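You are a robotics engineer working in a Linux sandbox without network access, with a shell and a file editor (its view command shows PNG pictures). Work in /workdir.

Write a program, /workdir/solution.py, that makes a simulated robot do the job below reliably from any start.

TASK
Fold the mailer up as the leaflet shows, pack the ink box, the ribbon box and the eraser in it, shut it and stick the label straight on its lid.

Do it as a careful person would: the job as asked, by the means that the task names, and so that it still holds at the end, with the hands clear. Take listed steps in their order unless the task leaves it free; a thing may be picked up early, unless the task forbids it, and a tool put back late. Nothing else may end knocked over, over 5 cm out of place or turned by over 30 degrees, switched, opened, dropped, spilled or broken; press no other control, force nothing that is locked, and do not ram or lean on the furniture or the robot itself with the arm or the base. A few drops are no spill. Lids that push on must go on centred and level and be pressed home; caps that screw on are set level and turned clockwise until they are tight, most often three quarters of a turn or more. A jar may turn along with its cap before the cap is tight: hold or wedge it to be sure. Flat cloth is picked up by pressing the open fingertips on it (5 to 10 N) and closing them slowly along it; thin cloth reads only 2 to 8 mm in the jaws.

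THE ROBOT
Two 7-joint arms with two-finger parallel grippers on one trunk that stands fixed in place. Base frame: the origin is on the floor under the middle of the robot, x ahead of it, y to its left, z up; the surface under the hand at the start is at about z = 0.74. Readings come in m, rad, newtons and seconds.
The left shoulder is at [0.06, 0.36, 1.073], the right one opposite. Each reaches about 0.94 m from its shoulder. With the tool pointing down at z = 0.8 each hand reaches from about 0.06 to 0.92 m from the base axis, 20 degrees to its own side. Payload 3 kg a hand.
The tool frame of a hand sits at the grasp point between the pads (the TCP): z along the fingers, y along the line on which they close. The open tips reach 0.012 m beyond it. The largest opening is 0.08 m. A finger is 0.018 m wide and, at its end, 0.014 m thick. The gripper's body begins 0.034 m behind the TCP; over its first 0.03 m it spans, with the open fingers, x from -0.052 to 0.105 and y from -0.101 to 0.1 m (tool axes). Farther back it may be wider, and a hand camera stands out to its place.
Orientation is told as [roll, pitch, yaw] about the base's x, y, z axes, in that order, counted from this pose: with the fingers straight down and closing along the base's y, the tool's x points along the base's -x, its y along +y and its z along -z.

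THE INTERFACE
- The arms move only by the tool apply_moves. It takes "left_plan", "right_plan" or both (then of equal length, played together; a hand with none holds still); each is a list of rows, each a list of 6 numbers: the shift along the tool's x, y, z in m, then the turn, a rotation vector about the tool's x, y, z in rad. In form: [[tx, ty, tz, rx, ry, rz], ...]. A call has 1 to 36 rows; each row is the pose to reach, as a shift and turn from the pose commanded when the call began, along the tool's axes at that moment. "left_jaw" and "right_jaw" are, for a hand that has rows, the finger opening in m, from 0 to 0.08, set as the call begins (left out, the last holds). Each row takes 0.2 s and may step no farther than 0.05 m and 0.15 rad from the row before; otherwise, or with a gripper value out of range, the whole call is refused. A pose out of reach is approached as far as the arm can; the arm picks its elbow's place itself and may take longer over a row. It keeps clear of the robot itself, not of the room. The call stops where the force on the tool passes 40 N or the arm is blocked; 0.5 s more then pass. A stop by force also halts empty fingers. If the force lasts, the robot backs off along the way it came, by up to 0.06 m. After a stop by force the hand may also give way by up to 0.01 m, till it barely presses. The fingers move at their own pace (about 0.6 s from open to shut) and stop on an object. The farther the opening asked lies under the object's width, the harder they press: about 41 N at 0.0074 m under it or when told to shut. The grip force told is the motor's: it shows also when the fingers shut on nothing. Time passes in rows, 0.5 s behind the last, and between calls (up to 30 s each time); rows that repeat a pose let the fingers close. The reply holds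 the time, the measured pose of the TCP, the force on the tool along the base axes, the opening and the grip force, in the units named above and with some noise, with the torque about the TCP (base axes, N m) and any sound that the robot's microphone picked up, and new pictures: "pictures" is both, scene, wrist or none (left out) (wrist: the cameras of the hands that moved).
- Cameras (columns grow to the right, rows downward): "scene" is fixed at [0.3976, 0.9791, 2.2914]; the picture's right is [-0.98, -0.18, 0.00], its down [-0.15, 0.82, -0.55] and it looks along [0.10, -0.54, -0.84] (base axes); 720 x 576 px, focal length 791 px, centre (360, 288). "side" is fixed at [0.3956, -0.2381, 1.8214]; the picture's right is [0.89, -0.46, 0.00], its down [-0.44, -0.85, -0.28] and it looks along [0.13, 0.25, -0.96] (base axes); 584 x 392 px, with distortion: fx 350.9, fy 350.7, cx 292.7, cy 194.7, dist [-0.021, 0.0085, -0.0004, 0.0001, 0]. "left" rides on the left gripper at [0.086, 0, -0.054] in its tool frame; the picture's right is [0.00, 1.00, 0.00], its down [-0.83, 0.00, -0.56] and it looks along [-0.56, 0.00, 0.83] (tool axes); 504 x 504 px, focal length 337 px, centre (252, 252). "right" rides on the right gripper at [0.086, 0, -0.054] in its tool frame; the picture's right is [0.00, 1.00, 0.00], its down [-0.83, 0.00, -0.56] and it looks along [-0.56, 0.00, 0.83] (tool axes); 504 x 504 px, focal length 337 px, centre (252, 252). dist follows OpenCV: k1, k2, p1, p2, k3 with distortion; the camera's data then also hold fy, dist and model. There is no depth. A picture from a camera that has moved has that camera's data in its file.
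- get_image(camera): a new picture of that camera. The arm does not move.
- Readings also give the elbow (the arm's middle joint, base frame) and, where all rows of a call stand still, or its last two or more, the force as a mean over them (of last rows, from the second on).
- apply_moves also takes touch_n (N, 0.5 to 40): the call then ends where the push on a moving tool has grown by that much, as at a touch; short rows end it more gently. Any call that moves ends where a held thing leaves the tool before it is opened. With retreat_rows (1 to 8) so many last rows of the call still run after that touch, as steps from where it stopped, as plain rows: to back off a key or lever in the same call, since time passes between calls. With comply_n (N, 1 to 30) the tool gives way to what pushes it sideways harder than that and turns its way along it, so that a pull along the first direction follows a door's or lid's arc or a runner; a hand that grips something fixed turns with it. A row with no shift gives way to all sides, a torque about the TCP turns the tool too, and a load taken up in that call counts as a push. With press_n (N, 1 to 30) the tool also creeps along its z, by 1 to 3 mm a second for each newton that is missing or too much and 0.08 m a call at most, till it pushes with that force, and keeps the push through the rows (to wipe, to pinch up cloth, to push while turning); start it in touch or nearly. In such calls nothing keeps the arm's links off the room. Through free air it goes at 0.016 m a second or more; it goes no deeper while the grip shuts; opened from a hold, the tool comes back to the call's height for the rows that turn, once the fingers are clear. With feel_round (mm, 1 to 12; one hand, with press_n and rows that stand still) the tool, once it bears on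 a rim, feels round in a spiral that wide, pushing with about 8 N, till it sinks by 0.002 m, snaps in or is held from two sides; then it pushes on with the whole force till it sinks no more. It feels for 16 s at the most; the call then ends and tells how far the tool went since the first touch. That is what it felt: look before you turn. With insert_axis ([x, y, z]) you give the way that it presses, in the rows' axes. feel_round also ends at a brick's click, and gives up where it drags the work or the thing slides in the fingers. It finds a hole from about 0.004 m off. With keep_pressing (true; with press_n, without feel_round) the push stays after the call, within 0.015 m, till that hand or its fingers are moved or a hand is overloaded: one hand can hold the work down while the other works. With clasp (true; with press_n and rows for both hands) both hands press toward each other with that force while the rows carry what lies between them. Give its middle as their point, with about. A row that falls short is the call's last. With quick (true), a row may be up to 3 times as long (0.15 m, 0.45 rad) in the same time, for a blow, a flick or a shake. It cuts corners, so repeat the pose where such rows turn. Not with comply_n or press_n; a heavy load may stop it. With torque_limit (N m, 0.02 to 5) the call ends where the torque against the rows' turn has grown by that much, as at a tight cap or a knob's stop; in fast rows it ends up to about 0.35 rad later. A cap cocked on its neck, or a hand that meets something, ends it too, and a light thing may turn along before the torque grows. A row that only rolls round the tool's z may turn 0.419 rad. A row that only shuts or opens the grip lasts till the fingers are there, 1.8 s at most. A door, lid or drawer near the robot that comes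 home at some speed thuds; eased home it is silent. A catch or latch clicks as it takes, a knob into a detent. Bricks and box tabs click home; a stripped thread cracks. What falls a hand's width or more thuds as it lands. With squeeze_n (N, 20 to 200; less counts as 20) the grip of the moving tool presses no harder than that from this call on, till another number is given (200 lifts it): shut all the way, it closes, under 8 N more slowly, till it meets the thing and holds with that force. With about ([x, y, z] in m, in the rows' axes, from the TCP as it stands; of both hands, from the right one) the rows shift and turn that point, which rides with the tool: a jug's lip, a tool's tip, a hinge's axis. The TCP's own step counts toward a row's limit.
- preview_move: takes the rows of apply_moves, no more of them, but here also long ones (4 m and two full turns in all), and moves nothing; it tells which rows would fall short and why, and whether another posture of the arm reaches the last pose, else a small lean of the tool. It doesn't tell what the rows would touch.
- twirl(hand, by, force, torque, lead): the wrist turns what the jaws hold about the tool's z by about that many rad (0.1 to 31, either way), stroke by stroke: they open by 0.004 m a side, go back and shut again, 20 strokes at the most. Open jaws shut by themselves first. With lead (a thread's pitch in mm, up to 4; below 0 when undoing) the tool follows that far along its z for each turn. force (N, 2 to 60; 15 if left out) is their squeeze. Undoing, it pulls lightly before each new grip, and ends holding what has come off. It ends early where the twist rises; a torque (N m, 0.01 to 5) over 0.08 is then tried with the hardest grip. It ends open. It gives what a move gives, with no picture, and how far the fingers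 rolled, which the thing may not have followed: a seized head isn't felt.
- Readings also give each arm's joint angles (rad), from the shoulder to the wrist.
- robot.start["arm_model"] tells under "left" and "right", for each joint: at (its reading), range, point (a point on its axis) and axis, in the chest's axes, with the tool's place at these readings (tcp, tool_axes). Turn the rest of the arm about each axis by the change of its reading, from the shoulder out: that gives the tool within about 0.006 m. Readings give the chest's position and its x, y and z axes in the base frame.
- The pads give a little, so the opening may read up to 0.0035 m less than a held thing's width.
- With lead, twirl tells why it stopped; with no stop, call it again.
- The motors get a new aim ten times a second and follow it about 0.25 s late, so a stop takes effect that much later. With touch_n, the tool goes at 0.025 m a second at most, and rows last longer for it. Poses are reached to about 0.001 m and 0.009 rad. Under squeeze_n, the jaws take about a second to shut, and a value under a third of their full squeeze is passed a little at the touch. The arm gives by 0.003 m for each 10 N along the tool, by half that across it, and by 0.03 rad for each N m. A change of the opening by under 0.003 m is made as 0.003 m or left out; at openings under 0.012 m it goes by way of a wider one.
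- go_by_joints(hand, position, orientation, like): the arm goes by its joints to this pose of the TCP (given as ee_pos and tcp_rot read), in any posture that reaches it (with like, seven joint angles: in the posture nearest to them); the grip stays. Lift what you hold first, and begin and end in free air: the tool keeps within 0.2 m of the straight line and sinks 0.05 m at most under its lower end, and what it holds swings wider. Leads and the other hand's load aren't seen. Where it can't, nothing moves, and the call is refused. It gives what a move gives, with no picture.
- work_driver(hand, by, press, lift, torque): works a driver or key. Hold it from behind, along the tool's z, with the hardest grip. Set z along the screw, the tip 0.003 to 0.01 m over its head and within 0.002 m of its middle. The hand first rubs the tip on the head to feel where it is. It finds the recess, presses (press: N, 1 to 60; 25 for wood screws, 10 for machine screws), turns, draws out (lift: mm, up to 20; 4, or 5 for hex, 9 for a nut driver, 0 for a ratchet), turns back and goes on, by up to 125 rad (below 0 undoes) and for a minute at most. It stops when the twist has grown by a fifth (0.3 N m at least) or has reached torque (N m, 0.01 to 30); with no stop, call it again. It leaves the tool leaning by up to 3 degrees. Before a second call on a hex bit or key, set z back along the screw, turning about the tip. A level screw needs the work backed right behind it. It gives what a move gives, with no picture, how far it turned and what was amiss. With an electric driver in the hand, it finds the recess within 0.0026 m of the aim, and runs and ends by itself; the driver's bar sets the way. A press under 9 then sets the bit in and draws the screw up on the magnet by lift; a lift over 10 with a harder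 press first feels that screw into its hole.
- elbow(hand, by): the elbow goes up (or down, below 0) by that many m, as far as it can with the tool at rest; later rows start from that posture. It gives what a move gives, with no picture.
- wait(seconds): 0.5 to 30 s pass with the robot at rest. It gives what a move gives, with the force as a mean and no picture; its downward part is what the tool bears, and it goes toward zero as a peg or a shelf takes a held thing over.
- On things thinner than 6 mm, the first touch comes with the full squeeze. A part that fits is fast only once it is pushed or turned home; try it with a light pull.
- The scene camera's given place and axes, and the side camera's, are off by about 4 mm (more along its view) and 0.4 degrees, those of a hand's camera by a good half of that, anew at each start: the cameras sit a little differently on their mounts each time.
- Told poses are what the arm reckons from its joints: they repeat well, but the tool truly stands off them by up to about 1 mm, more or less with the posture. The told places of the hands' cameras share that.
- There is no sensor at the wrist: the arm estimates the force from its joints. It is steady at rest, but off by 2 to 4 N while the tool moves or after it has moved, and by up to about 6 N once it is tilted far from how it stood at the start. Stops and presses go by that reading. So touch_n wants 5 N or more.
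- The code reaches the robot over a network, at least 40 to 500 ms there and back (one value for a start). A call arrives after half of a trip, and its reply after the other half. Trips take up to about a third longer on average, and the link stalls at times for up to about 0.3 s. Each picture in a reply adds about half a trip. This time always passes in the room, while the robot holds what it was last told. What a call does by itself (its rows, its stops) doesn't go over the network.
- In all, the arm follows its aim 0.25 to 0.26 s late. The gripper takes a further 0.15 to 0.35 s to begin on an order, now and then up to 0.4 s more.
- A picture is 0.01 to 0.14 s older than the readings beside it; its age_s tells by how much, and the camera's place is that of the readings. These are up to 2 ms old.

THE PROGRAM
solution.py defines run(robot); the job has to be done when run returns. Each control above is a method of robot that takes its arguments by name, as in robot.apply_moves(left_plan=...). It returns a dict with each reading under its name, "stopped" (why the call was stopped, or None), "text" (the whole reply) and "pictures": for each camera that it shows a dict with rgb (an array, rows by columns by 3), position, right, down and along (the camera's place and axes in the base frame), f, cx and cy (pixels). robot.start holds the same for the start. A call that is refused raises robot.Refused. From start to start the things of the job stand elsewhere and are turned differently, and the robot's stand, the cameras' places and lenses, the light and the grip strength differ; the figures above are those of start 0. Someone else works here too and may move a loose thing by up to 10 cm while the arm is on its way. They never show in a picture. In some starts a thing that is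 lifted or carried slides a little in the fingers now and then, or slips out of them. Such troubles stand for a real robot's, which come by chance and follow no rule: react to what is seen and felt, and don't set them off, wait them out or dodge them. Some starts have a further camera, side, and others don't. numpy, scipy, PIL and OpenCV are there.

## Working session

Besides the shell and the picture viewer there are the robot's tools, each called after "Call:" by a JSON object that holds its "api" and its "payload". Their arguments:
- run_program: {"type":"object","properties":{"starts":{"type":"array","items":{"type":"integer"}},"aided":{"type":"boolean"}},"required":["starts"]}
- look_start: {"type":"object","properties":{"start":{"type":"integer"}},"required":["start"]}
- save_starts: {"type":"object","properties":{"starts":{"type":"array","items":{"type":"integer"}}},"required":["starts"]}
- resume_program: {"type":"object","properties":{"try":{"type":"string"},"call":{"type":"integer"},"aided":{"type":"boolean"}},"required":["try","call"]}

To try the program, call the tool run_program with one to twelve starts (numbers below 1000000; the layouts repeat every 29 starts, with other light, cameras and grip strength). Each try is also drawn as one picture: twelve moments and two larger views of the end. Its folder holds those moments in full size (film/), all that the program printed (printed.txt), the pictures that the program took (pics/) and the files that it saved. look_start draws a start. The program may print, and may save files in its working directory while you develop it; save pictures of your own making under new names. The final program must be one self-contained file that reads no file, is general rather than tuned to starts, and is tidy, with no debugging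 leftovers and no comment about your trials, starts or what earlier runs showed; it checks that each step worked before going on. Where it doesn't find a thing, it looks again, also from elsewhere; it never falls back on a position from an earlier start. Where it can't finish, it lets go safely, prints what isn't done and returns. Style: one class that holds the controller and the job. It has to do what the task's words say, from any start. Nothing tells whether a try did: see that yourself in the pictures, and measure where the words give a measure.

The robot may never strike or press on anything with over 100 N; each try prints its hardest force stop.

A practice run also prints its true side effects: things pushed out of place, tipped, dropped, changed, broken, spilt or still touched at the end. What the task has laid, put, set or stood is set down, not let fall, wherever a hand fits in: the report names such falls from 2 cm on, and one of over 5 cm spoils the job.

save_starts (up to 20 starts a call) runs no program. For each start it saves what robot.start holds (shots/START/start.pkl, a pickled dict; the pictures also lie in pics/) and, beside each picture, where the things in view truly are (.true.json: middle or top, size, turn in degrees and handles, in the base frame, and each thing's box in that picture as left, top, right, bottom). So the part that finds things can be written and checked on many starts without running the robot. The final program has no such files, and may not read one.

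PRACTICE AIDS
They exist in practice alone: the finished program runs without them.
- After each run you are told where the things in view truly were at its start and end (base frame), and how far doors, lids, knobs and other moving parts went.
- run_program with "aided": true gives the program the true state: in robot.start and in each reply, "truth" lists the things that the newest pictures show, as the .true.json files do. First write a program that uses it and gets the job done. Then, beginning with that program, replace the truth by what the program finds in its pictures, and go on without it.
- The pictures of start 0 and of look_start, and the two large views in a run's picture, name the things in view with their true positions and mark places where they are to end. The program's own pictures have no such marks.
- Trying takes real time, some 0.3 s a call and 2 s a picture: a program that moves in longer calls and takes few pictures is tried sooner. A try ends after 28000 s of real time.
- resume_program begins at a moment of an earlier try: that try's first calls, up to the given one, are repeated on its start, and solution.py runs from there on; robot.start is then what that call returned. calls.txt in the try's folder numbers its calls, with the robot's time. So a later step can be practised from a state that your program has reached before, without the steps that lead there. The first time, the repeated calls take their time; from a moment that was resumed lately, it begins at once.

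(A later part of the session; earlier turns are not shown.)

```bash
cd /workdir; for s in 39 29 33 34 37 41 44 46; do echo "== $s"; grep -n "pinch_wing" runs/115_start$s/log.txt | sed -E 's/ q[-0-9.,]+//g' | cut -c1-190 | head -24; done; cat runs/115_start39/marks.txt | cut -c1-200 | tail -30
```

```text
== 39
451:[450] 935s fold_lid_flaps.pinch_wing L(-105.6,151.4,101.4) F(2,-1,1) o44.0 M(-0,2,1 y0 t0) back=89 front=90 lid=-27 Rbe=89 Rfe=89 Ri=90 Ro=90 Rr=89 tuck=-1
452:[451] 937s fold_lid_flaps.pinch_wing L(-106.2,90.4,101.8) F(1,2,1) o44.0 M(-1,1,2 y0 t0) front=90 Lbe=89 Lr=88 Lw=8 lid=-11 Rbe=89 Rfe=89 Ri=90 Ro=90 Rr=89
453:[452] 939s fold_lid_flaps.pinch_wing L(-80.1,49.3,101.6) F(-2,2,1) o44.0 M(-0,2,2 y0 t0) front=90 Lbe=89 Lr=88 Lw=87 lid=-13 Rbe=89 Rfe=89 Ri=90 Ro=90 Rr=89
454:[453] 940s fold_lid_flaps.pinch_wing L(-69.7,51.6,103.3) F(-3,-1,2) o44.0 M(-0,2,2 y-1 t0) front=90 Lbe=89 Lr=88 Lw=103 lid=-16 Rbe=89 Rfe=89 Ri=90 Ro=90 Rr=89
455:[454] 943s fold_lid_flaps.pinch_wing L(-71.8,42.2,109.7) F(1,2,-1) o24.8 M(-0,1,3 y0 t2) front=91 Lbe=89 Lr=88 Lw=123 lid=-6 Rbe=89 Rfe=89 Ri=90 Ro=90 Rr=89
456:[455] 944s fold_lid_flaps.pinch_wing L(-64.6,41.5,116.9) F(-2,1,-3) o24.8 M(-0,2,4 y0 t2) front=91 Lbe=89 Lr=88 Lw=135 lid=-5 Rbe=89 Rfe=89 Ri=90 Ro=90 Rr=89
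457:[456] 946s fold_lid_flaps.pinch_wing L(-63.3,51.3,117.1) F(-1,-1,1) o5.9 M(-0,2,3 y0 t1) front=91 Lr=88 Lw=172 lid=-3 Rbe=89 Rfe=89 Ri=90 Ro=90 Rr=89 tuck=-1
468:[467] 972s fold_lid_flaps.pinch_wing R(105.9,101.7,102.3) F(2,-2,4) o43.7 M(3,1,2 y2 t0) Lbe=89 Li=92 Lo=90 Lr=87 Lw=172 lid=-3 Rbe=89 Rr=89 tuck=52
469:[468] 973s fold_lid_flaps.pinch_wing R(105.6,89.1,102.8) F(1,-0,2) o43.4 M(2,-1,2 y1 t0) Lbe=89 Li=92 Lo=90 Lr=87 Lw=172 lid=-3 Rbe=89 Rr=89 Rw=4 tuck=52
470:[469] 975s fold_lid_flaps.pinch_wing R(81.7,49.8,102.6) F(7,-2,4) o43.7 M(-6,-8,2 y-5 t0) Lbe=89 Li=92 Lr=87 Lw=172 lid=-4 Rbe=89 Ri=90 Rr=89 Rw=61 tuck=52 MOVED ribbon box [-12.   8.   
471:[470] 976s fold_lid_flaps.pinch_wing R(74.2,52.4,104.4) F(11,0,3) o43.7 M(-11,-11,2 y-7 t0) Lbe=89 Li=92 Lo=90 Lr=87 Lw=172 lid=-5 Rbe=89 Rr=89 Rw=61 tuck=52
472:[471] 978s fold_lid_flaps.pinch_wing R(77.6,43.3,109.3) F(14,-1,0) o26.0 M(-12,-13,4 y-9 t1) Lbe=89 Li=92 Lo=90 Lr=87 Lw=172 lid=-6 Rbe=89 Rr=89 Rw=69 tuck=52
473:[472] 980s fold_lid_flaps.pinch_wing R(73.7,43.4,116.9) F(24,-2,1) o26.0 M(-14,-13,7 y-9 t4) Lbe=89 Li=92 Lr=87 Lw=172 lid=-6 Rbe=89 Ri=90 Rr=89 Rw=85 tuck=52
474:[473] 981s fold_lid_flaps.pinch_wing R(70.8,53.5,117.6) F(17,-1,1) o0.0 M(-9,4,7 y1 t3) Lbe=89 Lr=87 Lw=172 lid=-1 Rbe=89 Ri=90 Ro=90 Rr=89 Rw=93 tuck=52 MOVED mailer [17. -5.  0.] 10 MO
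== 29
413:[412] 873s fold_lid_flaps.pinch_wing L(-105.5,151.9,102.1) F(-3,-2,3) o44.1 M(-0,0,2 y-1 t0) back=89 front=90 lid=-27 Rbe=89 Rfe=89 Ri=90 Ro=90 Rr=89 tuck=-1
414:[413] 875s fold_lid_flaps.pinch_wing L(-105.2,90.7,102.8) F(-2,-1,3) o43.9 M(-1,-1,2 y0 t0) front=90 Lbe=89 Lr=88 Lw=8 lid=-12 Rbe=89 Rfe=89 Ri=90 Ro=90 Rr=89
415:[414] 877s fold_lid_flaps.pinch_wing L(-79.2,49.8,101.8) F(-6,-2,4) o44.1 M(-0,1,2 y-1 t0) front=90 Lbe=89 Lr=88 Lw=89 lid=-13 Rbe=89 Rfe=89 Ri=90 Ro=90 Rr=89
416:[415] 879s fold_lid_flaps.pinch_wing L(-69.2,51.3,103.9) F(-5,-2,2) o44.1 M(-0,1,2 y-1 t0) front=90 Lbe=89 Lr=88 Lw=104 lid=-17 Rbe=89 Rfe=89 Ri=90 Ro=90 Rr=89
417:[416] 881s fold_lid_flaps.pinch_wing L(-71.1,42.9,109.7) F(-2,-1,2) o27.4 M(-1,0,3 y0 t1) front=91 Lbe=89 Lr=88 Lw=121 lid=-8 Rbe=90 Rfe=89 Ri=90 Ro=90 Rr=89
418:[417] 882s fold_lid_flaps.pinch_wing L(-64.3,42.2,117.9) F(-5,1,-1) o24.9 M(-0,0,4 y-1 t2) front=91 Lbe=89 Lr=88 Lw=136 lid=-6 Rbe=89 Rfe=89 Ri=90 Ro=90 Rr=89
419:[418] 884s fold_lid_flaps.pinch_wing L(-63.1,51.4,117.8) F(-4,-1,3) o5.9 M(-0,0,3 y-1 t2) front=91 Lbe=89 Lr=88 Lw=172 lid=-4 Rbe=89 Rfe=89 Ri=90 Ro=90 Rr=89
429:[428] 908s fold_lid_flaps.pinch_wing R(104.0,101.6,103.1) F(0,3,-1) o43.5 M(2,2,2 y1 t0) Lbe=89 Li=91 Lo=90 Lr=88 Lw=172 lid=-2 Rbe=89 Rr=89 tuck=52
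430:[429] 909s fold_lid_flaps.pinch_wing R(103.8,89.8,103.1) F(1,4,-1) o43.5 M(2,2,2 y0 t0) Lbe=89 Li=91 Lo=90 Lr=88 Lw=172 lid=-2 Rbe=89 Rr=89 Rw=3 tuck=52
431:[430] 911s fold_lid_flaps.pinch_wing R(80.9,50.5,102.9) F(5,2,-1) o43.9 M(-8,-8,2 y-6 t0) Lbe=89 Li=91 Lr=88 Lw=172 lid=-4 Rbe=89 Ri=90 Rr=89 Rw=59 tuck=52 MOVED ribbon box [-14.   9.   
432:[431] 913s fold_lid_flaps.pinch_wing R(73.2,52.9,105.1) F(11,4,-1) o43.9 M(-13,-10,2 y-8 t0) Lbe=89 Li=91 Lo=90 Lr=88 Lw=172 lid=-5 Rbe=89 Rr=89 Rw=60 tuck=52
433:[432] 914s fold_lid_flaps.pinch_wing R(76.9,43.8,109.8) F(13,5,-4) o26.2 M(-14,-12,4 y-9 t1) Lbe=89 Li=91 Lo=90 Lr=88 Lw=172 lid=-6 Rbe=89 Rr=89 Rw=68 tuck=52
434:[433] 916s fold_lid_flaps.pinch_wing R(62.9,41.8,118.8) F(3,5,-2) o26.2 M(-1,2,2 y0 t1) Lbe=89 Li=92 Lr=88 Lw=172 lid=-2 Rbe=89 Ri=91 Rr=89 Rw=134 tuck=52 MOVED mailer [ 14. -12.  -2.] 9
435:[434] 918s fold_lid_flaps.pinch_wing R(62.4,51.3,119.2) F(1,4,-2) o4.9 M(-1,2,2 y0 t1) Lbe=89 Li=92 Lo=90 Lr=88 Lw=172 lid=-2 Rbe=89 Rr=89 Rw=172 tuck=52
== 33
525:[524] 1101s fold_lid_flaps.pinch_wing L(-105.1,151.7,102.0) F(-1,-0,2) o43.9 M(-0,-0,1 y-0 t0) back=89 front=90 lid=-28 Rbe=89 Rfe=89 Ri=90 Ro=90 Rr=89 tuck=-1
526:[525] 1103s fold_lid_flaps.pinch_wing L(-105.1,90.0,102.1) F(-0,3,3) o43.9 M(-0,-0,2 y-0 t0) front=90 Lbe=89 Lr=89 Lw=8 lid=-11 Rbe=89 Rfe=89 Ri=90 Ro=90 Rr=89
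527:[526] 1105s fold_lid_flaps.pinch_wing L(-80.0,49.9,101.9) F(-2,1,-0) o44.3 M(1,1,2 y-0 t0) front=90 Lbe=89 Lr=89 Lw=86 lid=-14 Rbe=89 Rfe=89 Ri=90 Ro=90 Rr=89
528:[527] 1106s fold_lid_flaps.pinch_wing L(-70.0,51.3,104.0) F(-4,1,1) o44.3 M(1,1,2 y-1 t0) front=90 Lbe=89 Lr=89 Lw=102 lid=-17 Rbe=89 Rfe=89 Ri=90 Ro=90 Rr=89
529:[528] 1108s fold_lid_flaps.pinch_wing L(-71.0,42.7,109.3) F(-1,3,0) o27.4 M(-0,-0,3 y-0 t2) front=91 Lbe=89 Lr=88 Lw=120 lid=-8 Rbe=89 Rfe=89 Ri=91 Ro=90 Rr=88
530:[529] 1110s fold_lid_flaps.pinch_wing L(-63.2,42.3,117.9) F(-2,2,-1) o25.9 M(-0,1,4 y-0 t2) front=91 Lbe=89 Lr=88 Lw=136 lid=-6 Rbe=89 Rfe=89 Ri=91 Ro=90 Rr=88
531:[530] 1111s fold_lid_flaps.pinch_wing L(-63.3,51.3,117.7) F(-1,-0,1) o5.0 M(-0,1,2 y-0 t1) front=91 Lr=88 Lw=172 lid=-4 Rbe=89 Rfe=89 Ri=91 Ro=90 Rr=88 tuck=-1
542:[541] 1136s fold_lid_flaps.pinch_wing R(104.9,102.2,102.2) F(-0,0,1) o43.6 M(3,5,1 y3 t0) Lbe=89 Li=91 Lo=90 Lr=88 Lw=172 lid=-1 Rbe=89 Rr=88 tuck=54
543:[542] 1137s fold_lid_flaps.pinch_wing R(105.1,90.2,102.2) F(0,3,0) o43.6 M(3,4,1 y3 t0) Lbe=89 Li=91 Lo=90 Lr=88 Lw=172 lid=-1 Rbe=89 Rr=88 Rw=10 tuck=54
544:[543] 1139s fold_lid_flaps.pinch_wing R(79.4,49.5,102.1) F(1,2,-0) o43.6 M(2,3,1 y2 t0) Lbe=89 Lr=88 Lw=172 lid=-2 Rbe=89 Ri=91 Ro=90 Rr=88 Rw=89 tuck=54
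545:[544] 1140s fold_lid_flaps.pinch_wing R(69.5,51.9,104.5) F(1,1,-2) o43.6 M(2,4,1 y2 t0) Lbe=89 Lr=88 Lw=172 lid=-2 Rbe=89 Ri=91 Ro=90 Rr=88 Rw=109 tuck=54
546:[545] 1142s fold_lid_flaps.pinch_wing R(70.9,43.0,109.9) F(-1,4,-2) o26.3 M(2,2,2 y1 t0) Lbe=89 Lr=88 Lw=172 lid=-1 Rbe=89 Ri=91 Ro=90 Rr=88 Rw=122 tuck=54
547:[546] 1143s fold_lid_flaps.pinch_wing R(63.8,42.1,117.9) F(2,4,-2) o26.3 M(2,2,2 y1 t0) Lbe=89 Lr=88 Lw=172 lid=-1 Rbe=89 Ri=91 Ro=90 Rr=88 Rw=136 tuck=54
548:[547] 1145s fold_lid_flaps.pinch_wing R(63.1,51.2,117.8) F(1,2,1) o5.0 M(1,1,1 y1 t0) Lbe=89 Li=91 Lo=90 Lr=88 Lw=172 lid=-1 Rbe=89 Rr=88 Rw=172 tuck=54
== 34
501:[500] 1034s fold_lid_flaps.pinch_wing L(-104.4,151.2,102.1) F(0,-3,0) o44.0 M(-1,-0,2 y0 t0) back=89 front=90 lid=-27 Rbe=89 Rfe=89 Ri=91 Ro=90 Rr=88 tuck=-1
502:[501] 1035s fold_lid_flaps.pinch_wing L(-104.6,89.5,102.8) F(-2,1,0) o44.0 M(-1,-1,2 y0 t0) front=90 Lbe=89 Lr=89 Lw=8 lid=-12 Rbe=89 Rfe=89 Ri=91 Ro=90 Rr=88
503:[502] 1037s fold_lid_flaps.pinch_wing L(-79.2,49.0,102.7) F(-4,-2,0) o44.0 M(0,0,2 y-1 t0) front=90 Lbe=89 Lr=89 Lw=88 lid=-13 Rbe=89 Rfe=89 Ri=91 Ro=90 Rr=88
504:[503] 1039s fold_lid_flaps.pinch_wing L(-68.9,51.1,104.8) F(-4,-1,1) o44.0 M(0,0,2 y-1 t0) front=90 Lbe=89 Lr=89 Lw=105 lid=-16 Rbe=89 Rfe=89 Ri=91 Ro=90 Rr=88
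505:[504] 1040s fold_lid_flaps.pinch_wing L(-70.3,41.9,110.5) F(-3,0,-2) o26.3 M(-0,-1,3 y0 t2) front=91 Lbe=89 Lr=89 Lw=123 lid=-8 Rbe=89 Rfe=89 Ri=91 Ro=90 Rr=88
506:[505] 1042s fold_lid_flaps.pinch_wing L(-62.5,41.2,118.0) F(-5,0,-2) o26.3 M(0,0,4 y-1 t2) front=91 Lbe=89 Lr=89 Lw=136 lid=-7 Rbe=89 Rfe=89 Ri=91 Ro=90 Rr=88
507:[506] 1043s fold_lid_flaps.pinch_wing L(-62.7,50.0,117.9) F(-2,-3,0) o4.8 M(-1,1,3 y0 t1) front=91 Lr=88 Lw=172 lid=-3 Rbe=89 Rfe=89 Ri=91 Ro=90 Rr=88 tuck=-1
517:[516] 1067s fold_lid_flaps.pinch_wing R(104.7,102.0,102.4) F(-3,2,-3) o43.7 M(4,4,1 y3 t0) Lbe=89 Li=91 Lo=90 Lr=88 Lw=172 lid=-1 Rbe=89 Rr=88 tuck=54
518:[517] 1068s fold_lid_flaps.pinch_wing R(105.0,90.3,102.1) F(-3,5,-4) o43.7 M(2,3,2 y2 t0) Lbe=89 Li=91 Lo=90 Lr=88 Lw=172 lid=-1 Rbe=89 Rr=88 Rw=9 tuck=54
519:[518] 1070s fold_lid_flaps.pinch_wing R(79.8,49.6,102.5) F(-0,2,-2) o43.7 M(1,3,1 y1 t0) Lbe=89 Lr=88 Lw=172 lid=-2 Rbe=89 Ri=91 Ro=90 Rr=88 Rw=88 tuck=54
520:[519] 1072s fold_lid_flaps.pinch_wing R(69.3,51.2,104.6) F(-2,1,-3) o43.7 M(2,3,1 y2 t0) Lbe=89 Lr=88 Lw=172 lid=-2 Rbe=89 Ri=91 Ro=90 Rr=88 Rw=110 tuck=54
521:[520] 1073s fold_lid_flaps.pinch_wing R(71.2,42.7,109.4) F(-3,6,-3) o26.3 M(3,0,2 y0 t0) Lbe=89 Lr=88 Lw=172 lid=-2 Rbe=89 Ri=91 Ro=90 Rr=88 Rw=124 tuck=54
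522:[521] 1074s fold_lid_flaps.pinch_wing R(64.3,42.1,117.7) F(2,6,-2) o26.3 M(2,1,3 y0 t1) Lbe=89 Lr=88 Lw=172 lid=-1 Rbe=89 Ri=91 Ro=90 Rr=88 Rw=136 tuck=54
523:[522] 1076s fold_lid_flaps.pinch_wing R(63.6,51.7,118.5) F(0,4,-3) o5.2 M(2,1,2 y0 t1) Lbe=89 Li=91 Lr=88 Lw=172 lid=-1 Rbe=89 Ri=91 Rr=88 Rw=172 tuck=54
== 37
455:[454] 1125s fold_lid_flaps.pinch_wing L(-104.5,151.2,102.8) F(1,1,1) o44.0 M(0,-1,2 y-1 t0) back=89 front=90 lid=-28 Rbe=89 Rfe=89 Ri=91 Ro=90 Rr=88 tuck=-1
456:[455] 1127s fold_lid_flaps.pinch_wing L(-105.3,89.8,102.9) F(1,2,1) o43.9 M(-1,-1,2 y0 t0) front=90 Lbe=90 Lr=89 Lw=8 lid=-12 Rbe=90 Rfe=89 Ri=91 Ro=90 Rr=88
457:[456] 1129s fold_lid_flaps.pinch_wing L(-79.5,49.2,102.5) F(-3,2,-1) o44.0 M(0,0,2 y-1 t0) front=90 Lbe=89 Lr=89 Lw=88 lid=-15 Rbe=90 Rfe=89 Ri=91 Ro=90 Rr=88
458:[457] 1131s fold_lid_flaps.pinch_wing L(-68.4,51.0,104.5) F(-2,1,-1) o44.0 M(0,0,2 y-1 t0) front=90 Lbe=89 Lr=89 Lw=104 lid=-17 Rbe=89 Rfe=89 Ri=91 Ro=90 Rr=88
459:[458] 1133s fold_lid_flaps.pinch_wing L(-70.9,41.9,110.4) F(-0,3,-0) o25.0 M(-1,-0,2 y0 t1) front=91 Lbe=90 Lr=89 Lw=124 lid=-6 Rbe=90 Rfe=89 Ri=91 Ro=90 Rr=88
460:[459] 1135s fold_lid_flaps.pinch_wing L(-64.5,41.1,117.6) F(-2,2,-1) o25.0 M(-1,1,4 y0 t2) front=91 Lbe=89 Lr=88 Lw=136 lid=-6 Rbe=89 Rfe=89 Ri=91 Ro=90 Rr=88
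461:[460] 1137s fold_lid_flaps.pinch_wing L(-63.1,50.7,118.2) F(-1,1,-0) o6.0 M(-1,1,3 y-1 t1) front=91 Lr=88 Lw=172 lid=-4 Rbe=89 Rfe=89 Ri=92 Ro=90 Rr=88 tuck=-1
472:[471] 1167s fold_lid_flaps.pinch_wing R(105.4,101.3,102.3) F(0,2,-1) o43.5 M(3,3,2 y3 t0) Lbe=89 Li=91 Lo=90 Lr=88 Lw=172 lid=-2 Rbe=89 Rr=88 tuck=56
473:[472] 1168s fold_lid_flaps.pinch_wing R(105.4,89.8,102.3) F(1,4,-2) o43.5 M(3,2,2 y2 t0) Lbe=89 Li=91 Lo=90 Lr=88 Lw=172 lid=-2 Rbe=89 Rr=88 Rw=9 tuck=56
474:[473] 1170s fold_lid_flaps.pinch_wing R(80.2,50.2,102.6) F(3,3,-2) o43.7 M(0,1,2 y1 t0) Lbe=89 Lr=88 Lw=172 lid=-2 Rbe=89 Ri=92 Ro=90 Rr=88 Rw=86 tuck=56
475:[474] 1172s fold_lid_flaps.pinch_wing R(70.1,51.6,104.8) F(2,0,-5) o43.7 M(1,2,2 y1 t0) Lbe=89 Lr=88 Lw=172 lid=-2 Rbe=89 Ri=92 Ro=90 Rr=88 Rw=108 tuck=56
476:[475] 1174s fold_lid_flaps.pinch_wing R(71.1,43.0,109.6) F(0,5,-4) o26.2 M(3,0,2 y0 t1) Lbe=89 Lr=88 Lw=172 lid=-2 Rbe=89 Ri=92 Ro=90 Rr=88 Rw=123 tuck=56
477:[476] 1176s fold_lid_flaps.pinch_wing R(64.7,42.3,118.0) F(1,6,-4) o26.2 M(3,0,3 y0 t1) Lbe=89 Lr=88 Lw=172 lid=-2 Rbe=89 Ri=92 Ro=90 Rr=88 Rw=135 tuck=56
478:[477] 1178s fold_lid_flaps.pinch_wing R(63.6,50.7,119.0) F(1,3,-2) o4.9 M(1,-1,2 y0 t0) Lbe=89 Li=91 Lo=90 Lr=88 Lw=172 lid=-2 Rbe=89 Rr=88 Rw=172 tuck=56
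== 41
473:[472] 1037s fold_lid_flaps.pinch_wing L(-104.4,151.7,102.8) F(-1,3,2) o44.0 M(-1,1,1 y-1 t0) back=89 front=90 lid=-27 Rbe=89 Rfe=89 Ri=92 Ro=90 Rr=88 tuck=-1
474:[473] 1038s fold_lid_flaps.pinch_wing L(-104.6,89.7,103.6) F(0,6,3) o43.9 M(-2,1,2 y0 t0) front=90 Lbe=89 Lr=89 Lw=8 lid=-11 Rbe=89 Rfe=89 Ri=92 Ro=90 Rr=88
475:[474] 1041s fold_lid_flaps.pinch_wing L(-79.1,49.0,102.6) F(-2,3,2) o44.0 M(-1,1,2 y-1 t0) front=90 Lbe=89 Lr=89 Lw=89 lid=-13 Rbe=89 Rfe=89 Ri=92 Ro=90 Rr=88
476:[475] 1042s fold_lid_flaps.pinch_wing L(-68.9,50.9,104.9) F(-1,3,1) o44.0 M(-1,1,2 y-1 t0) front=90 Lbe=89 Lr=89 Lw=104 lid=-17 Rbe=89 Rfe=89 Ri=92 Ro=90 Rr=88
477:[476] 1044s fold_lid_flaps.pinch_wing L(-70.4,42.1,110.7) F(-1,3,2) o25.2 M(-1,1,3 y0 t1) front=91 Lbe=89 Lr=89 Lw=125 lid=-6 Rbe=89 Rfe=89 Ri=92 Ro=90 Rr=88
478:[477] 1045s fold_lid_flaps.pinch_wing L(-63.5,41.7,118.8) F(-1,4,-0) o25.2 M(-1,1,4 y0 t2) front=91 Lbe=89 Lr=89 Lw=137 lid=-6 Rbe=89 Rfe=90 Ri=92 Ro=90 Rr=88
479:[478] 1047s fold_lid_flaps.pinch_wing L(-62.9,50.7,118.5) F(2,3,1) o4.9 M(-1,1,3 y0 t1) front=91 Lr=89 Lw=172 lid=-4 Rbe=89 Rfe=89 Ri=92 Ro=90 Rr=87 tuck=-1
489:[488] 1072s fold_lid_flaps.pinch_wing R(104.7,101.0,101.5) F(0,-1,1) o43.5 M(2,4,2 y2 t0) Lbe=89 Li=91 Lo=90 Lr=89 Lw=172 lid=-1 Rbe=89 Rr=87 tuck=56
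490:[489] 1073s fold_lid_flaps.pinch_wing R(105.7,89.8,101.3) F(2,2,-0) o43.5 M(2,3,2 y2 t0) Lbe=89 Li=91 Lo=90 Lr=89 Lw=172 lid=-2 Rbe=89 Rr=87 Rw=8 tuck=56
491:[490] 1075s fold_lid_flaps.pinch_wing R(80.0,49.6,101.7) F(6,-0,1) o43.7 M(-0,2,2 y1 t0) Lbe=89 Lr=89 Lw=172 lid=-2 Rbe=89 Ri=92 Ro=90 Rr=87 Rw=85 tuck=56
492:[491] 1076s fold_lid_flaps.pinch_wing R(69.2,50.4,104.1) F(4,-2,1) o43.9 M(1,3,2 y2 t0) Lbe=89 Lr=89 Lw=172 lid=-2 Rbe=89 Ri=92 Ro=90 Rr=87 Rw=108 tuck=56
493:[492] 1078s fold_lid_flaps.pinch_wing R(71.1,42.5,109.4) F(1,4,-1) o26.4 M(3,1,3 y0 t1) Lbe=89 Lr=89 Lw=172 lid=-2 Rbe=89 Ri=92 Ro=90 Rr=87 Rw=122 tuck=55
494:[493] 1080s fold_lid_flaps.pinch_wing R(63.7,41.8,117.4) F(4,2,-2) o26.4 M(2,1,3 y0 t1) Lbe=89 Lr=89 Lw=172 lid=-1 Rbe=89 Ri=92 Ro=90 Rr=87 Rw=135 tuck=55
495:[494] 1081s fold_lid_flaps.pinch_wing R(63.2,50.8,117.4) F(3,-0,-1) o4.9 M(1,0,3 y0 t1) Lbe=89 Li=91 Lr=89 Lw=172 lid=-1 Rbe=89 Ri=92 Rr=87 Rw=172 tuck=55
== 44
482:[481] 1128s fold_lid_flaps.pinch_wing L(-104.9,151.2,102.6) F(0,-0,1) o43.9 M(-1,0,2 y0 t0) back=89 front=90 lid=-28 Rbe=89 Rfe=89 Ri=91 Ro=90 Rr=88 tuck=-1
483:[482] 1130s fold_lid_flaps.pinch_wing L(-105.0,89.3,103.3) F(1,2,1) o43.9 M(-2,0,2 y0 t0) front=90 Lbe=89 Lr=91 Lw=8 lid=-11 Rbe=89 Rfe=89 Ri=91 Ro=90 Rr=88
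484:[483] 1133s fold_lid_flaps.pinch_wing L(-79.6,48.8,102.3) F(-2,1,1) o44.2 M(-0,1,2 y0 t0) front=90 Lbe=90 Lr=91 Lw=88 lid=-14 Rbe=89 Rfe=89 Ri=91 Ro=90 Rr=88
485:[484] 1135s fold_lid_flaps.pinch_wing L(-68.7,50.3,105.1) F(-3,0,1) o44.2 M(-0,1,2 y0 t0) front=90 Lbe=89 Lr=91 Lw=104 lid=-17 Rbe=89 Rfe=89 Ri=91 Ro=90 Rr=88
486:[485] 1138s fold_lid_flaps.pinch_wing L(-70.3,41.3,110.2) F(0,3,-1) o24.8 M(-1,0,3 y0 t2) front=91 Lbe=90 Lr=91 Lw=126 lid=-7 Rbe=90 Rfe=90 Ri=91 Ro=90 Rr=88
487:[486] 1139s fold_lid_flaps.pinch_wing L(-62.5,41.0,118.9) F(-3,2,-3) o24.8 M(-1,0,5 y0 t2) front=91 Lbe=89 Lr=91 Lw=138 lid=-6 Rbe=89 Rfe=90 Ri=91 Ro=90 Rr=88
488:[487] 1141s fold_lid_flaps.pinch_wing L(-62.3,50.4,118.4) F(-1,0,1) o5.9 M(-0,1,3 y0 t1) front=91 Lr=91 Lw=172 lid=-4 Rbe=89 Rfe=89 Ri=91 Ro=90 Rr=88 tuck=-1
498:[497] 1168s fold_lid_flaps.pinch_wing R(104.4,102.0,102.8) F(-3,1,0) o43.6 M(3,4,2 y3 t0) Lbe=89 Li=88 Lo=90 Lr=91 Lw=172 lid=-2 Rbe=89 Rr=88 tuck=56
499:[498] 1169s fold_lid_flaps.pinch_wing R(104.4,90.1,103.0) F(-2,1,-0) o43.6 M(3,2,2 y2 t0) Lbe=89 Li=88 Lo=90 Lr=91 Lw=172 lid=-2 Rbe=89 Rr=88 Rw=8 tuck=56
500:[499] 1171s fold_lid_flaps.pinch_wing R(79.4,49.7,102.5) F(1,1,1) o43.6 M(-0,2,2 y1 t0) Lbe=89 Lr=91 Lw=172 lid=-2 Rbe=89 Ri=92 Ro=90 Rr=88 Rw=86 tuck=56
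501:[500] 1173s fold_lid_flaps.pinch_wing R(68.4,51.5,104.3) F(2,1,-0) o43.6 M(1,3,2 y2 t0) Lbe=89 Lr=91 Lw=172 lid=-2 Rbe=89 Ri=92 Ro=90 Rr=88 Rw=108 tuck=56
502:[501] 1174s fold_lid_flaps.pinch_wing R(70.3,42.3,109.8) F(-1,5,-3) o26.1 M(3,0,2 y1 t1) Lbe=89 Lr=91 Lw=172 lid=-2 Rbe=89 Ri=92 Ro=90 Rr=88 Rw=123 tuck=56
503:[502] 1176s fold_lid_flaps.pinch_wing R(63.4,42.2,118.3) F(2,3,-0) o26.1 M(2,1,3 y1 t1) Lbe=89 Lr=91 Lw=172 lid=-2 Rbe=89 Ri=92 Ro=90 Rr=88 Rw=136 tuck=56
504:[503] 1178s fold_lid_flaps.pinch_wing R(62.8,50.8,118.9) F(2,1,0) o5.0 M(2,0,3 y0 t1) Lbe=89 Li=88 Lr=91 Lw=172 lid=-1 Rbe=89 Ri=92 Rr=88 Rw=172 tuck=56
== 46
447:[446] 996s fold_lid_flaps.pinch_wing L(-104.2,151.5,102.2) F(-2,-0,1) o43.8 M(1,1,2 y1 t0) back=89 front=90 lid=-27 Rbe=89 Rfe=89 Ri=92 Ro=90 Rr=88 tuck=-1
448:[447] 998s fold_lid_flaps.pinch_wing L(-104.8,89.2,102.8) F(-2,-1,2) o43.5 M(-0,0,2 y1 t0) front=90 Lbe=89 Lr=88 Lw=8 lid=-10 Rbe=90 Rfe=89 Ri=92 Ro=90 Rr=88
449:[448] 1000s fold_lid_flaps.pinch_wing L(-79.2,49.7,103.1) F(-3,-2,-1) o43.8 M(1,1,2 y-0 t0) front=90 Lbe=89 Lr=88 Lw=88 lid=-14 Rbe=90 Rfe=89 Ri=92 Ro=90 Rr=88
450:[449] 1002s fold_lid_flaps.pinch_wing L(-68.7,51.0,105.0) F(-6,-1,-3) o44.0 M(1,2,2 y-0 t0) front=90 Lbe=89 Lr=88 Lw=103 lid=-16 Rbe=89 Rfe=89 Ri=92 Ro=90 Rr=88
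451:[450] 1004s fold_lid_flaps.pinch_wing L(-70.2,42.1,110.6) F(-2,-1,-2) o26.6 M(-0,0,3 y1 t2) front=91 Lbe=90 Lr=88 Lw=124 lid=-8 Rbe=90 Rfe=90 Ri=92 Ro=90 Rr=88
452:[451] 1005s fold_lid_flaps.pinch_wing L(-63.4,41.3,118.1) F(-7,-0,-0) o26.7 M(1,1,5 y-0 t3) front=91 Lbe=89 Lr=88 Lw=134 lid=-6 Rbe=89 Rfe=89 Ri=92 Ro=90 Rr=88
453:[452] 1007s fold_lid_flaps.pinch_wing L(-62.9,51.5,118.9) F(-5,0,-0) o5.3 M(1,1,3 y1 t1) front=91 Lr=88 Lw=172 lid=-3 Rbe=89 Rfe=89 Ri=92 Ro=90 Rr=87 tuck=-1
463:[462] 1032s fold_lid_flaps.pinch_wing R(104.8,101.7,103.4) F(1,-1,2) o43.8 M(4,2,2 y3 t0) Lbe=89 Li=91 Lo=90 Lr=88 Lw=172 lid=-2 Rbe=89 Rr=87 tuck=55
464:[463] 1033s fold_lid_flaps.pinch_wing R(105.2,90.2,103.4) F(0,-1,2) o43.5 M(4,1,2 y3 t0) Lbe=89 Li=91 Lo=90 Lr=88 Lw=172 lid=-2 Rbe=89 Rr=87 Rw=6 tuck=55
465:[464] 1035s fold_lid_flaps.pinch_wing R(79.5,49.8,103.4) F(3,1,3) o43.8 M(-0,-1,2 y-0 t0) Lbe=89 Lr=88 Lw=172 lid=-2 Rbe=89 Ri=92 Ro=90 Rr=87 Rw=86 tuck=55
466:[465] 1037s fold_lid_flaps.pinch_wing R(69.2,51.5,106.0) F(3,1,2) o43.8 M(2,1,2 y2 t0) Lbe=89 Lr=88 Lw=172 lid=-2 Rbe=89 Ri=92 Ro=90 Rr=87 Rw=111 tuck=55
467:[466] 1038s fold_lid_flaps.pinch_wing R(71.0,42.3,111.1) F(2,2,0) o26.6 M(5,1,3 y1 t1) Lbe=89 Lr=88 Lw=172 lid=-2 Rbe=89 Ri=92 Ro=90 Rr=87 Rw=124 tuck=55
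468:[467] 1040s fold_lid_flaps.pinch_wing R(64.0,42.2,119.0) F(4,2,-0) o26.6 M(5,1,4 y1 t1) Lbe=89 Lr=88 Lw=172 lid=-2 Rbe=89 Ri=92 Ro=90 Rr=87 Rw=136 tuck=55
469:[468] 1042s fold_lid_flaps.pinch_wing R(63.3,51.3,119.9) F(2,1,-0) o5.6 M(5,1,3 y1 t1) Lbe=89 Li=91 Lr=88 Lw=172 lid=-2 Rbe=89 Ri=92 Rr=87 Rw=172 tuck=55
[165] 341s ok  M(-0,-1,2 y0 t0) Lbe=-1 lid=16 Rbe=-1 tuck=2
[189] 390s inspect 0.80 back=54 lid=17 tuck=1 Lfe=-24 Rfe=-22 front=95 |  M(-0,-1,1 y0 t0) Lbe=-1 Lfe=-18 lid=16 Rbe=-1 Rfe=-18 tuck=1
[189] 390s ok  M(-0,-1,1 y0 t0) Lbe=-1 Lfe=-18 lid=16 Rbe=-1 Rfe=-18 tuck=1
[212] 441s inspect 0.87 front=86 back=62 lid=14 tuck=1 Lfe=67 Lbe=78 |  M(-0,-1,2 y-1 t0) Lbe=78 Lfe=76 lid=14 Rbe=-1 Rfe=-18 tuck=1
[212] 441s ok  M(-0,-1,2 y-1 t0) Lbe=78 Lfe=76 lid=14 Rbe=-1 Rfe=-18 tuck=1
[234] 490s inspect 0.87 front=88 back=62 lid=13 tuck=1 Rfe=61 Rbe=79 |  M(-1,-1,1 y0 t0) Lbe=78 Lfe=76 lid=14 Rbe=78 Rfe=76 tuck=1
[234] 490s ok  M(-1,-1,1 y0 t0) Lbe=78 Lfe=76 lid=14 Rbe=78 Rfe=76 tuck=1
[284] 603s click  M(-20,-1,2 y1 t0) back=86 front=88 Lbe=78 lid=10 Rbe=90 Rfe=90 Ri=99 Ro=90 Rr=82 | heard: click
[299] 633s inspect 0.85 lid=-31 tuck=1 Ro=91 Rr=88 Ri=92 |  M(1,-1,1 y0 t0) Lbe=78 Lfe=76 lid=-28 Rbe=89 Ri=89 Ro=90 Rr=90 tuck=-2
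[299] 633s ok  M(1,-1,1 y0 t0) Lbe=78 Lfe=76 lid=-28 Rbe=89 Ri=89 Ro=90 Rr=90 tuck=-2
[343] 730s click  M(-0,1,1 y0 t0) front=90 Lbe=90 Lfe=89 Li=100 Lo=90 Lr=81 Rfe=89 Ri=90 Ro=90 Rr=89 | heard: click
[355] 753s inspect 0.72 lid=-25 tuck=-4 Lo=92 Lr=88 Li=92 |  M(0,-4,1 y-0 t0) Lbe=89 Li=91 Lo=90 Lr=88 lid=-27 Rbe=89 Rr=89 tuck=-1
[355] 753s ok  M(0,-4,1 y-0 t0) Lbe=89 Li=91 Lo=90 Lr=88 lid=-27 Rbe=89 Rr=89 tuck=-1
[373] 788s ink box at [-42.   6.] 91  M(-0,-1,1 y0 t0) back=89 front=90 Li=91 Lr=88 lid=-27 Ri=90 Rr=89 tuck=-1
[389] 820s ribbon box at [41.  1.] -87  M(-1,-1,1 y0 t0) back=89 front=90 Li=91 Lr=88 lid=-27 Ri=90 Rr=89 tuck=-1
[417] 869s eraser at [367. -99.] 152  M(-1,-2,1 y-0 t0) back=89 Lbe=89 Li=91 Lo=90 Lr=88 lid=-27 Rr=89 tuck=-1
[434] 903s eraser at [1. 7.] 90  M(-0,-1,1 y0 t0) back=89 front=90 Li=91 Lr=88 lid=-27 Ri=90 Rr=89 tuck=-1
[439] 913s inspect 0.90 lid=-28 tuck=-2 |  M(-0,-2,1 y0 t0) Lbe=89 Lo=90 Lr=88 lid=-27 Rbe=89 Ro=90 Rr=89 tuck=-1
[483] 1000s inspect 0.42 lid=-4 Lw=95 Rw=90 tuck=48 |  M(-1,-9,1 y-5 t0) Lbe=89 Lfe=89 Li=92 Lo=90 Lr=87 Lw=103 lid=-9 Rr=89 Rw=51 tuck=42
[488] 1006s inspect 0.72 lid=-4 Lw=97 Rw=66 tuck=39 |  M(-0,-7,1 y-1 t0) Lbe=89 Li=92 Lo=90 Lr=87 Lw=103 lid=-9 Rbe=89 Rr=89 Rw=51 tuck=42
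[500] 1029s inspect 0.77 lid=0 Lw=98 Rw=92 tuck=40 |  M(0,-6,1 y0 t0) Lbe=89 Lr=87 Lw=103 lid=-3 Rbe=89 Ri=86 Ro=90 Rr=93 Rw=40 tuck=42
[512] 1051s inspect 0.76 lid=-0 Lw=100 Rw=95 tuck=41 |  M(0,-4,1 y-0 t0) Lbe=89 Lr=87 Lw=103 lid=-2 Rbe=89 Ri=86 Ro=90 Rr=93 Rw=40 tuck=42
[524] 1074s inspect 0.89 lid=-2 Lw=102 Rw=95 tuck=43 |  M(0,-3,1 y0 t0) Lbe=89 Lr=87 Lw=103 lid=-2 Rbe=89 Ri=86 Ro=90 Rr=93 Rw=40 tuck=42
[524] 1074s ok  M(0,-3,1 y0 t0) Lbe=89 Lr=87 Lw=103 lid=-2 Rbe=89 Ri=86 Ro=90 Rr=93 Rw=40 tuck=42
[533] 1089s inspect 0.94 lid=-1 |  M(0,-2,1 y-0 t0) Lr=86 Lw=103 lid=-1 Rbe=89 Rfe=89 Ri=86 Ro=90 Rr=93 Rw=40 tuck=42
[542] 1104s inspect 0.95 lid=-1 |  M(0,-2,1 y-0 t0) Lr=86 Lw=103 Rbe=89 Rfe=89 Ri=86 Ro=90 Rr=93 Rw=40 tuck=42
[552] 1121s inspect 0.97 lid=-1 |  M(-1,-1,1 y0 t0) Lr=86 Lw=103 Rbe=89 Rfe=89 Ri=86 Ro=90 Rr=93 Rw=40 tuck=42
[562] 1138s inspect 0.38 lid=6 |  M(-2,-8,1 y5 t0) Lr=86 Lw=103 lid=2 Rbe=89 Rfe=89 Ri=86 Ro=90 Rr=94 Rw=40 tuck=42
[567] 1146s inspect 0.94 lid=1 |  M(-1,-1,1 y0 t0) Lbe=89 Lr=86 Lw=103 lid=2 Rbe=89 Ri=86 Ro=90 Rr=94 Rw=40 tuck=42
[567] 1146s work()  M(-1,-1,1 y0 t0) Lbe=89 Lr=86 Lw=103 lid=2 Rbe=89 Ri=86 Ro=90 Rr=94 Rw=40 tuck=42
```

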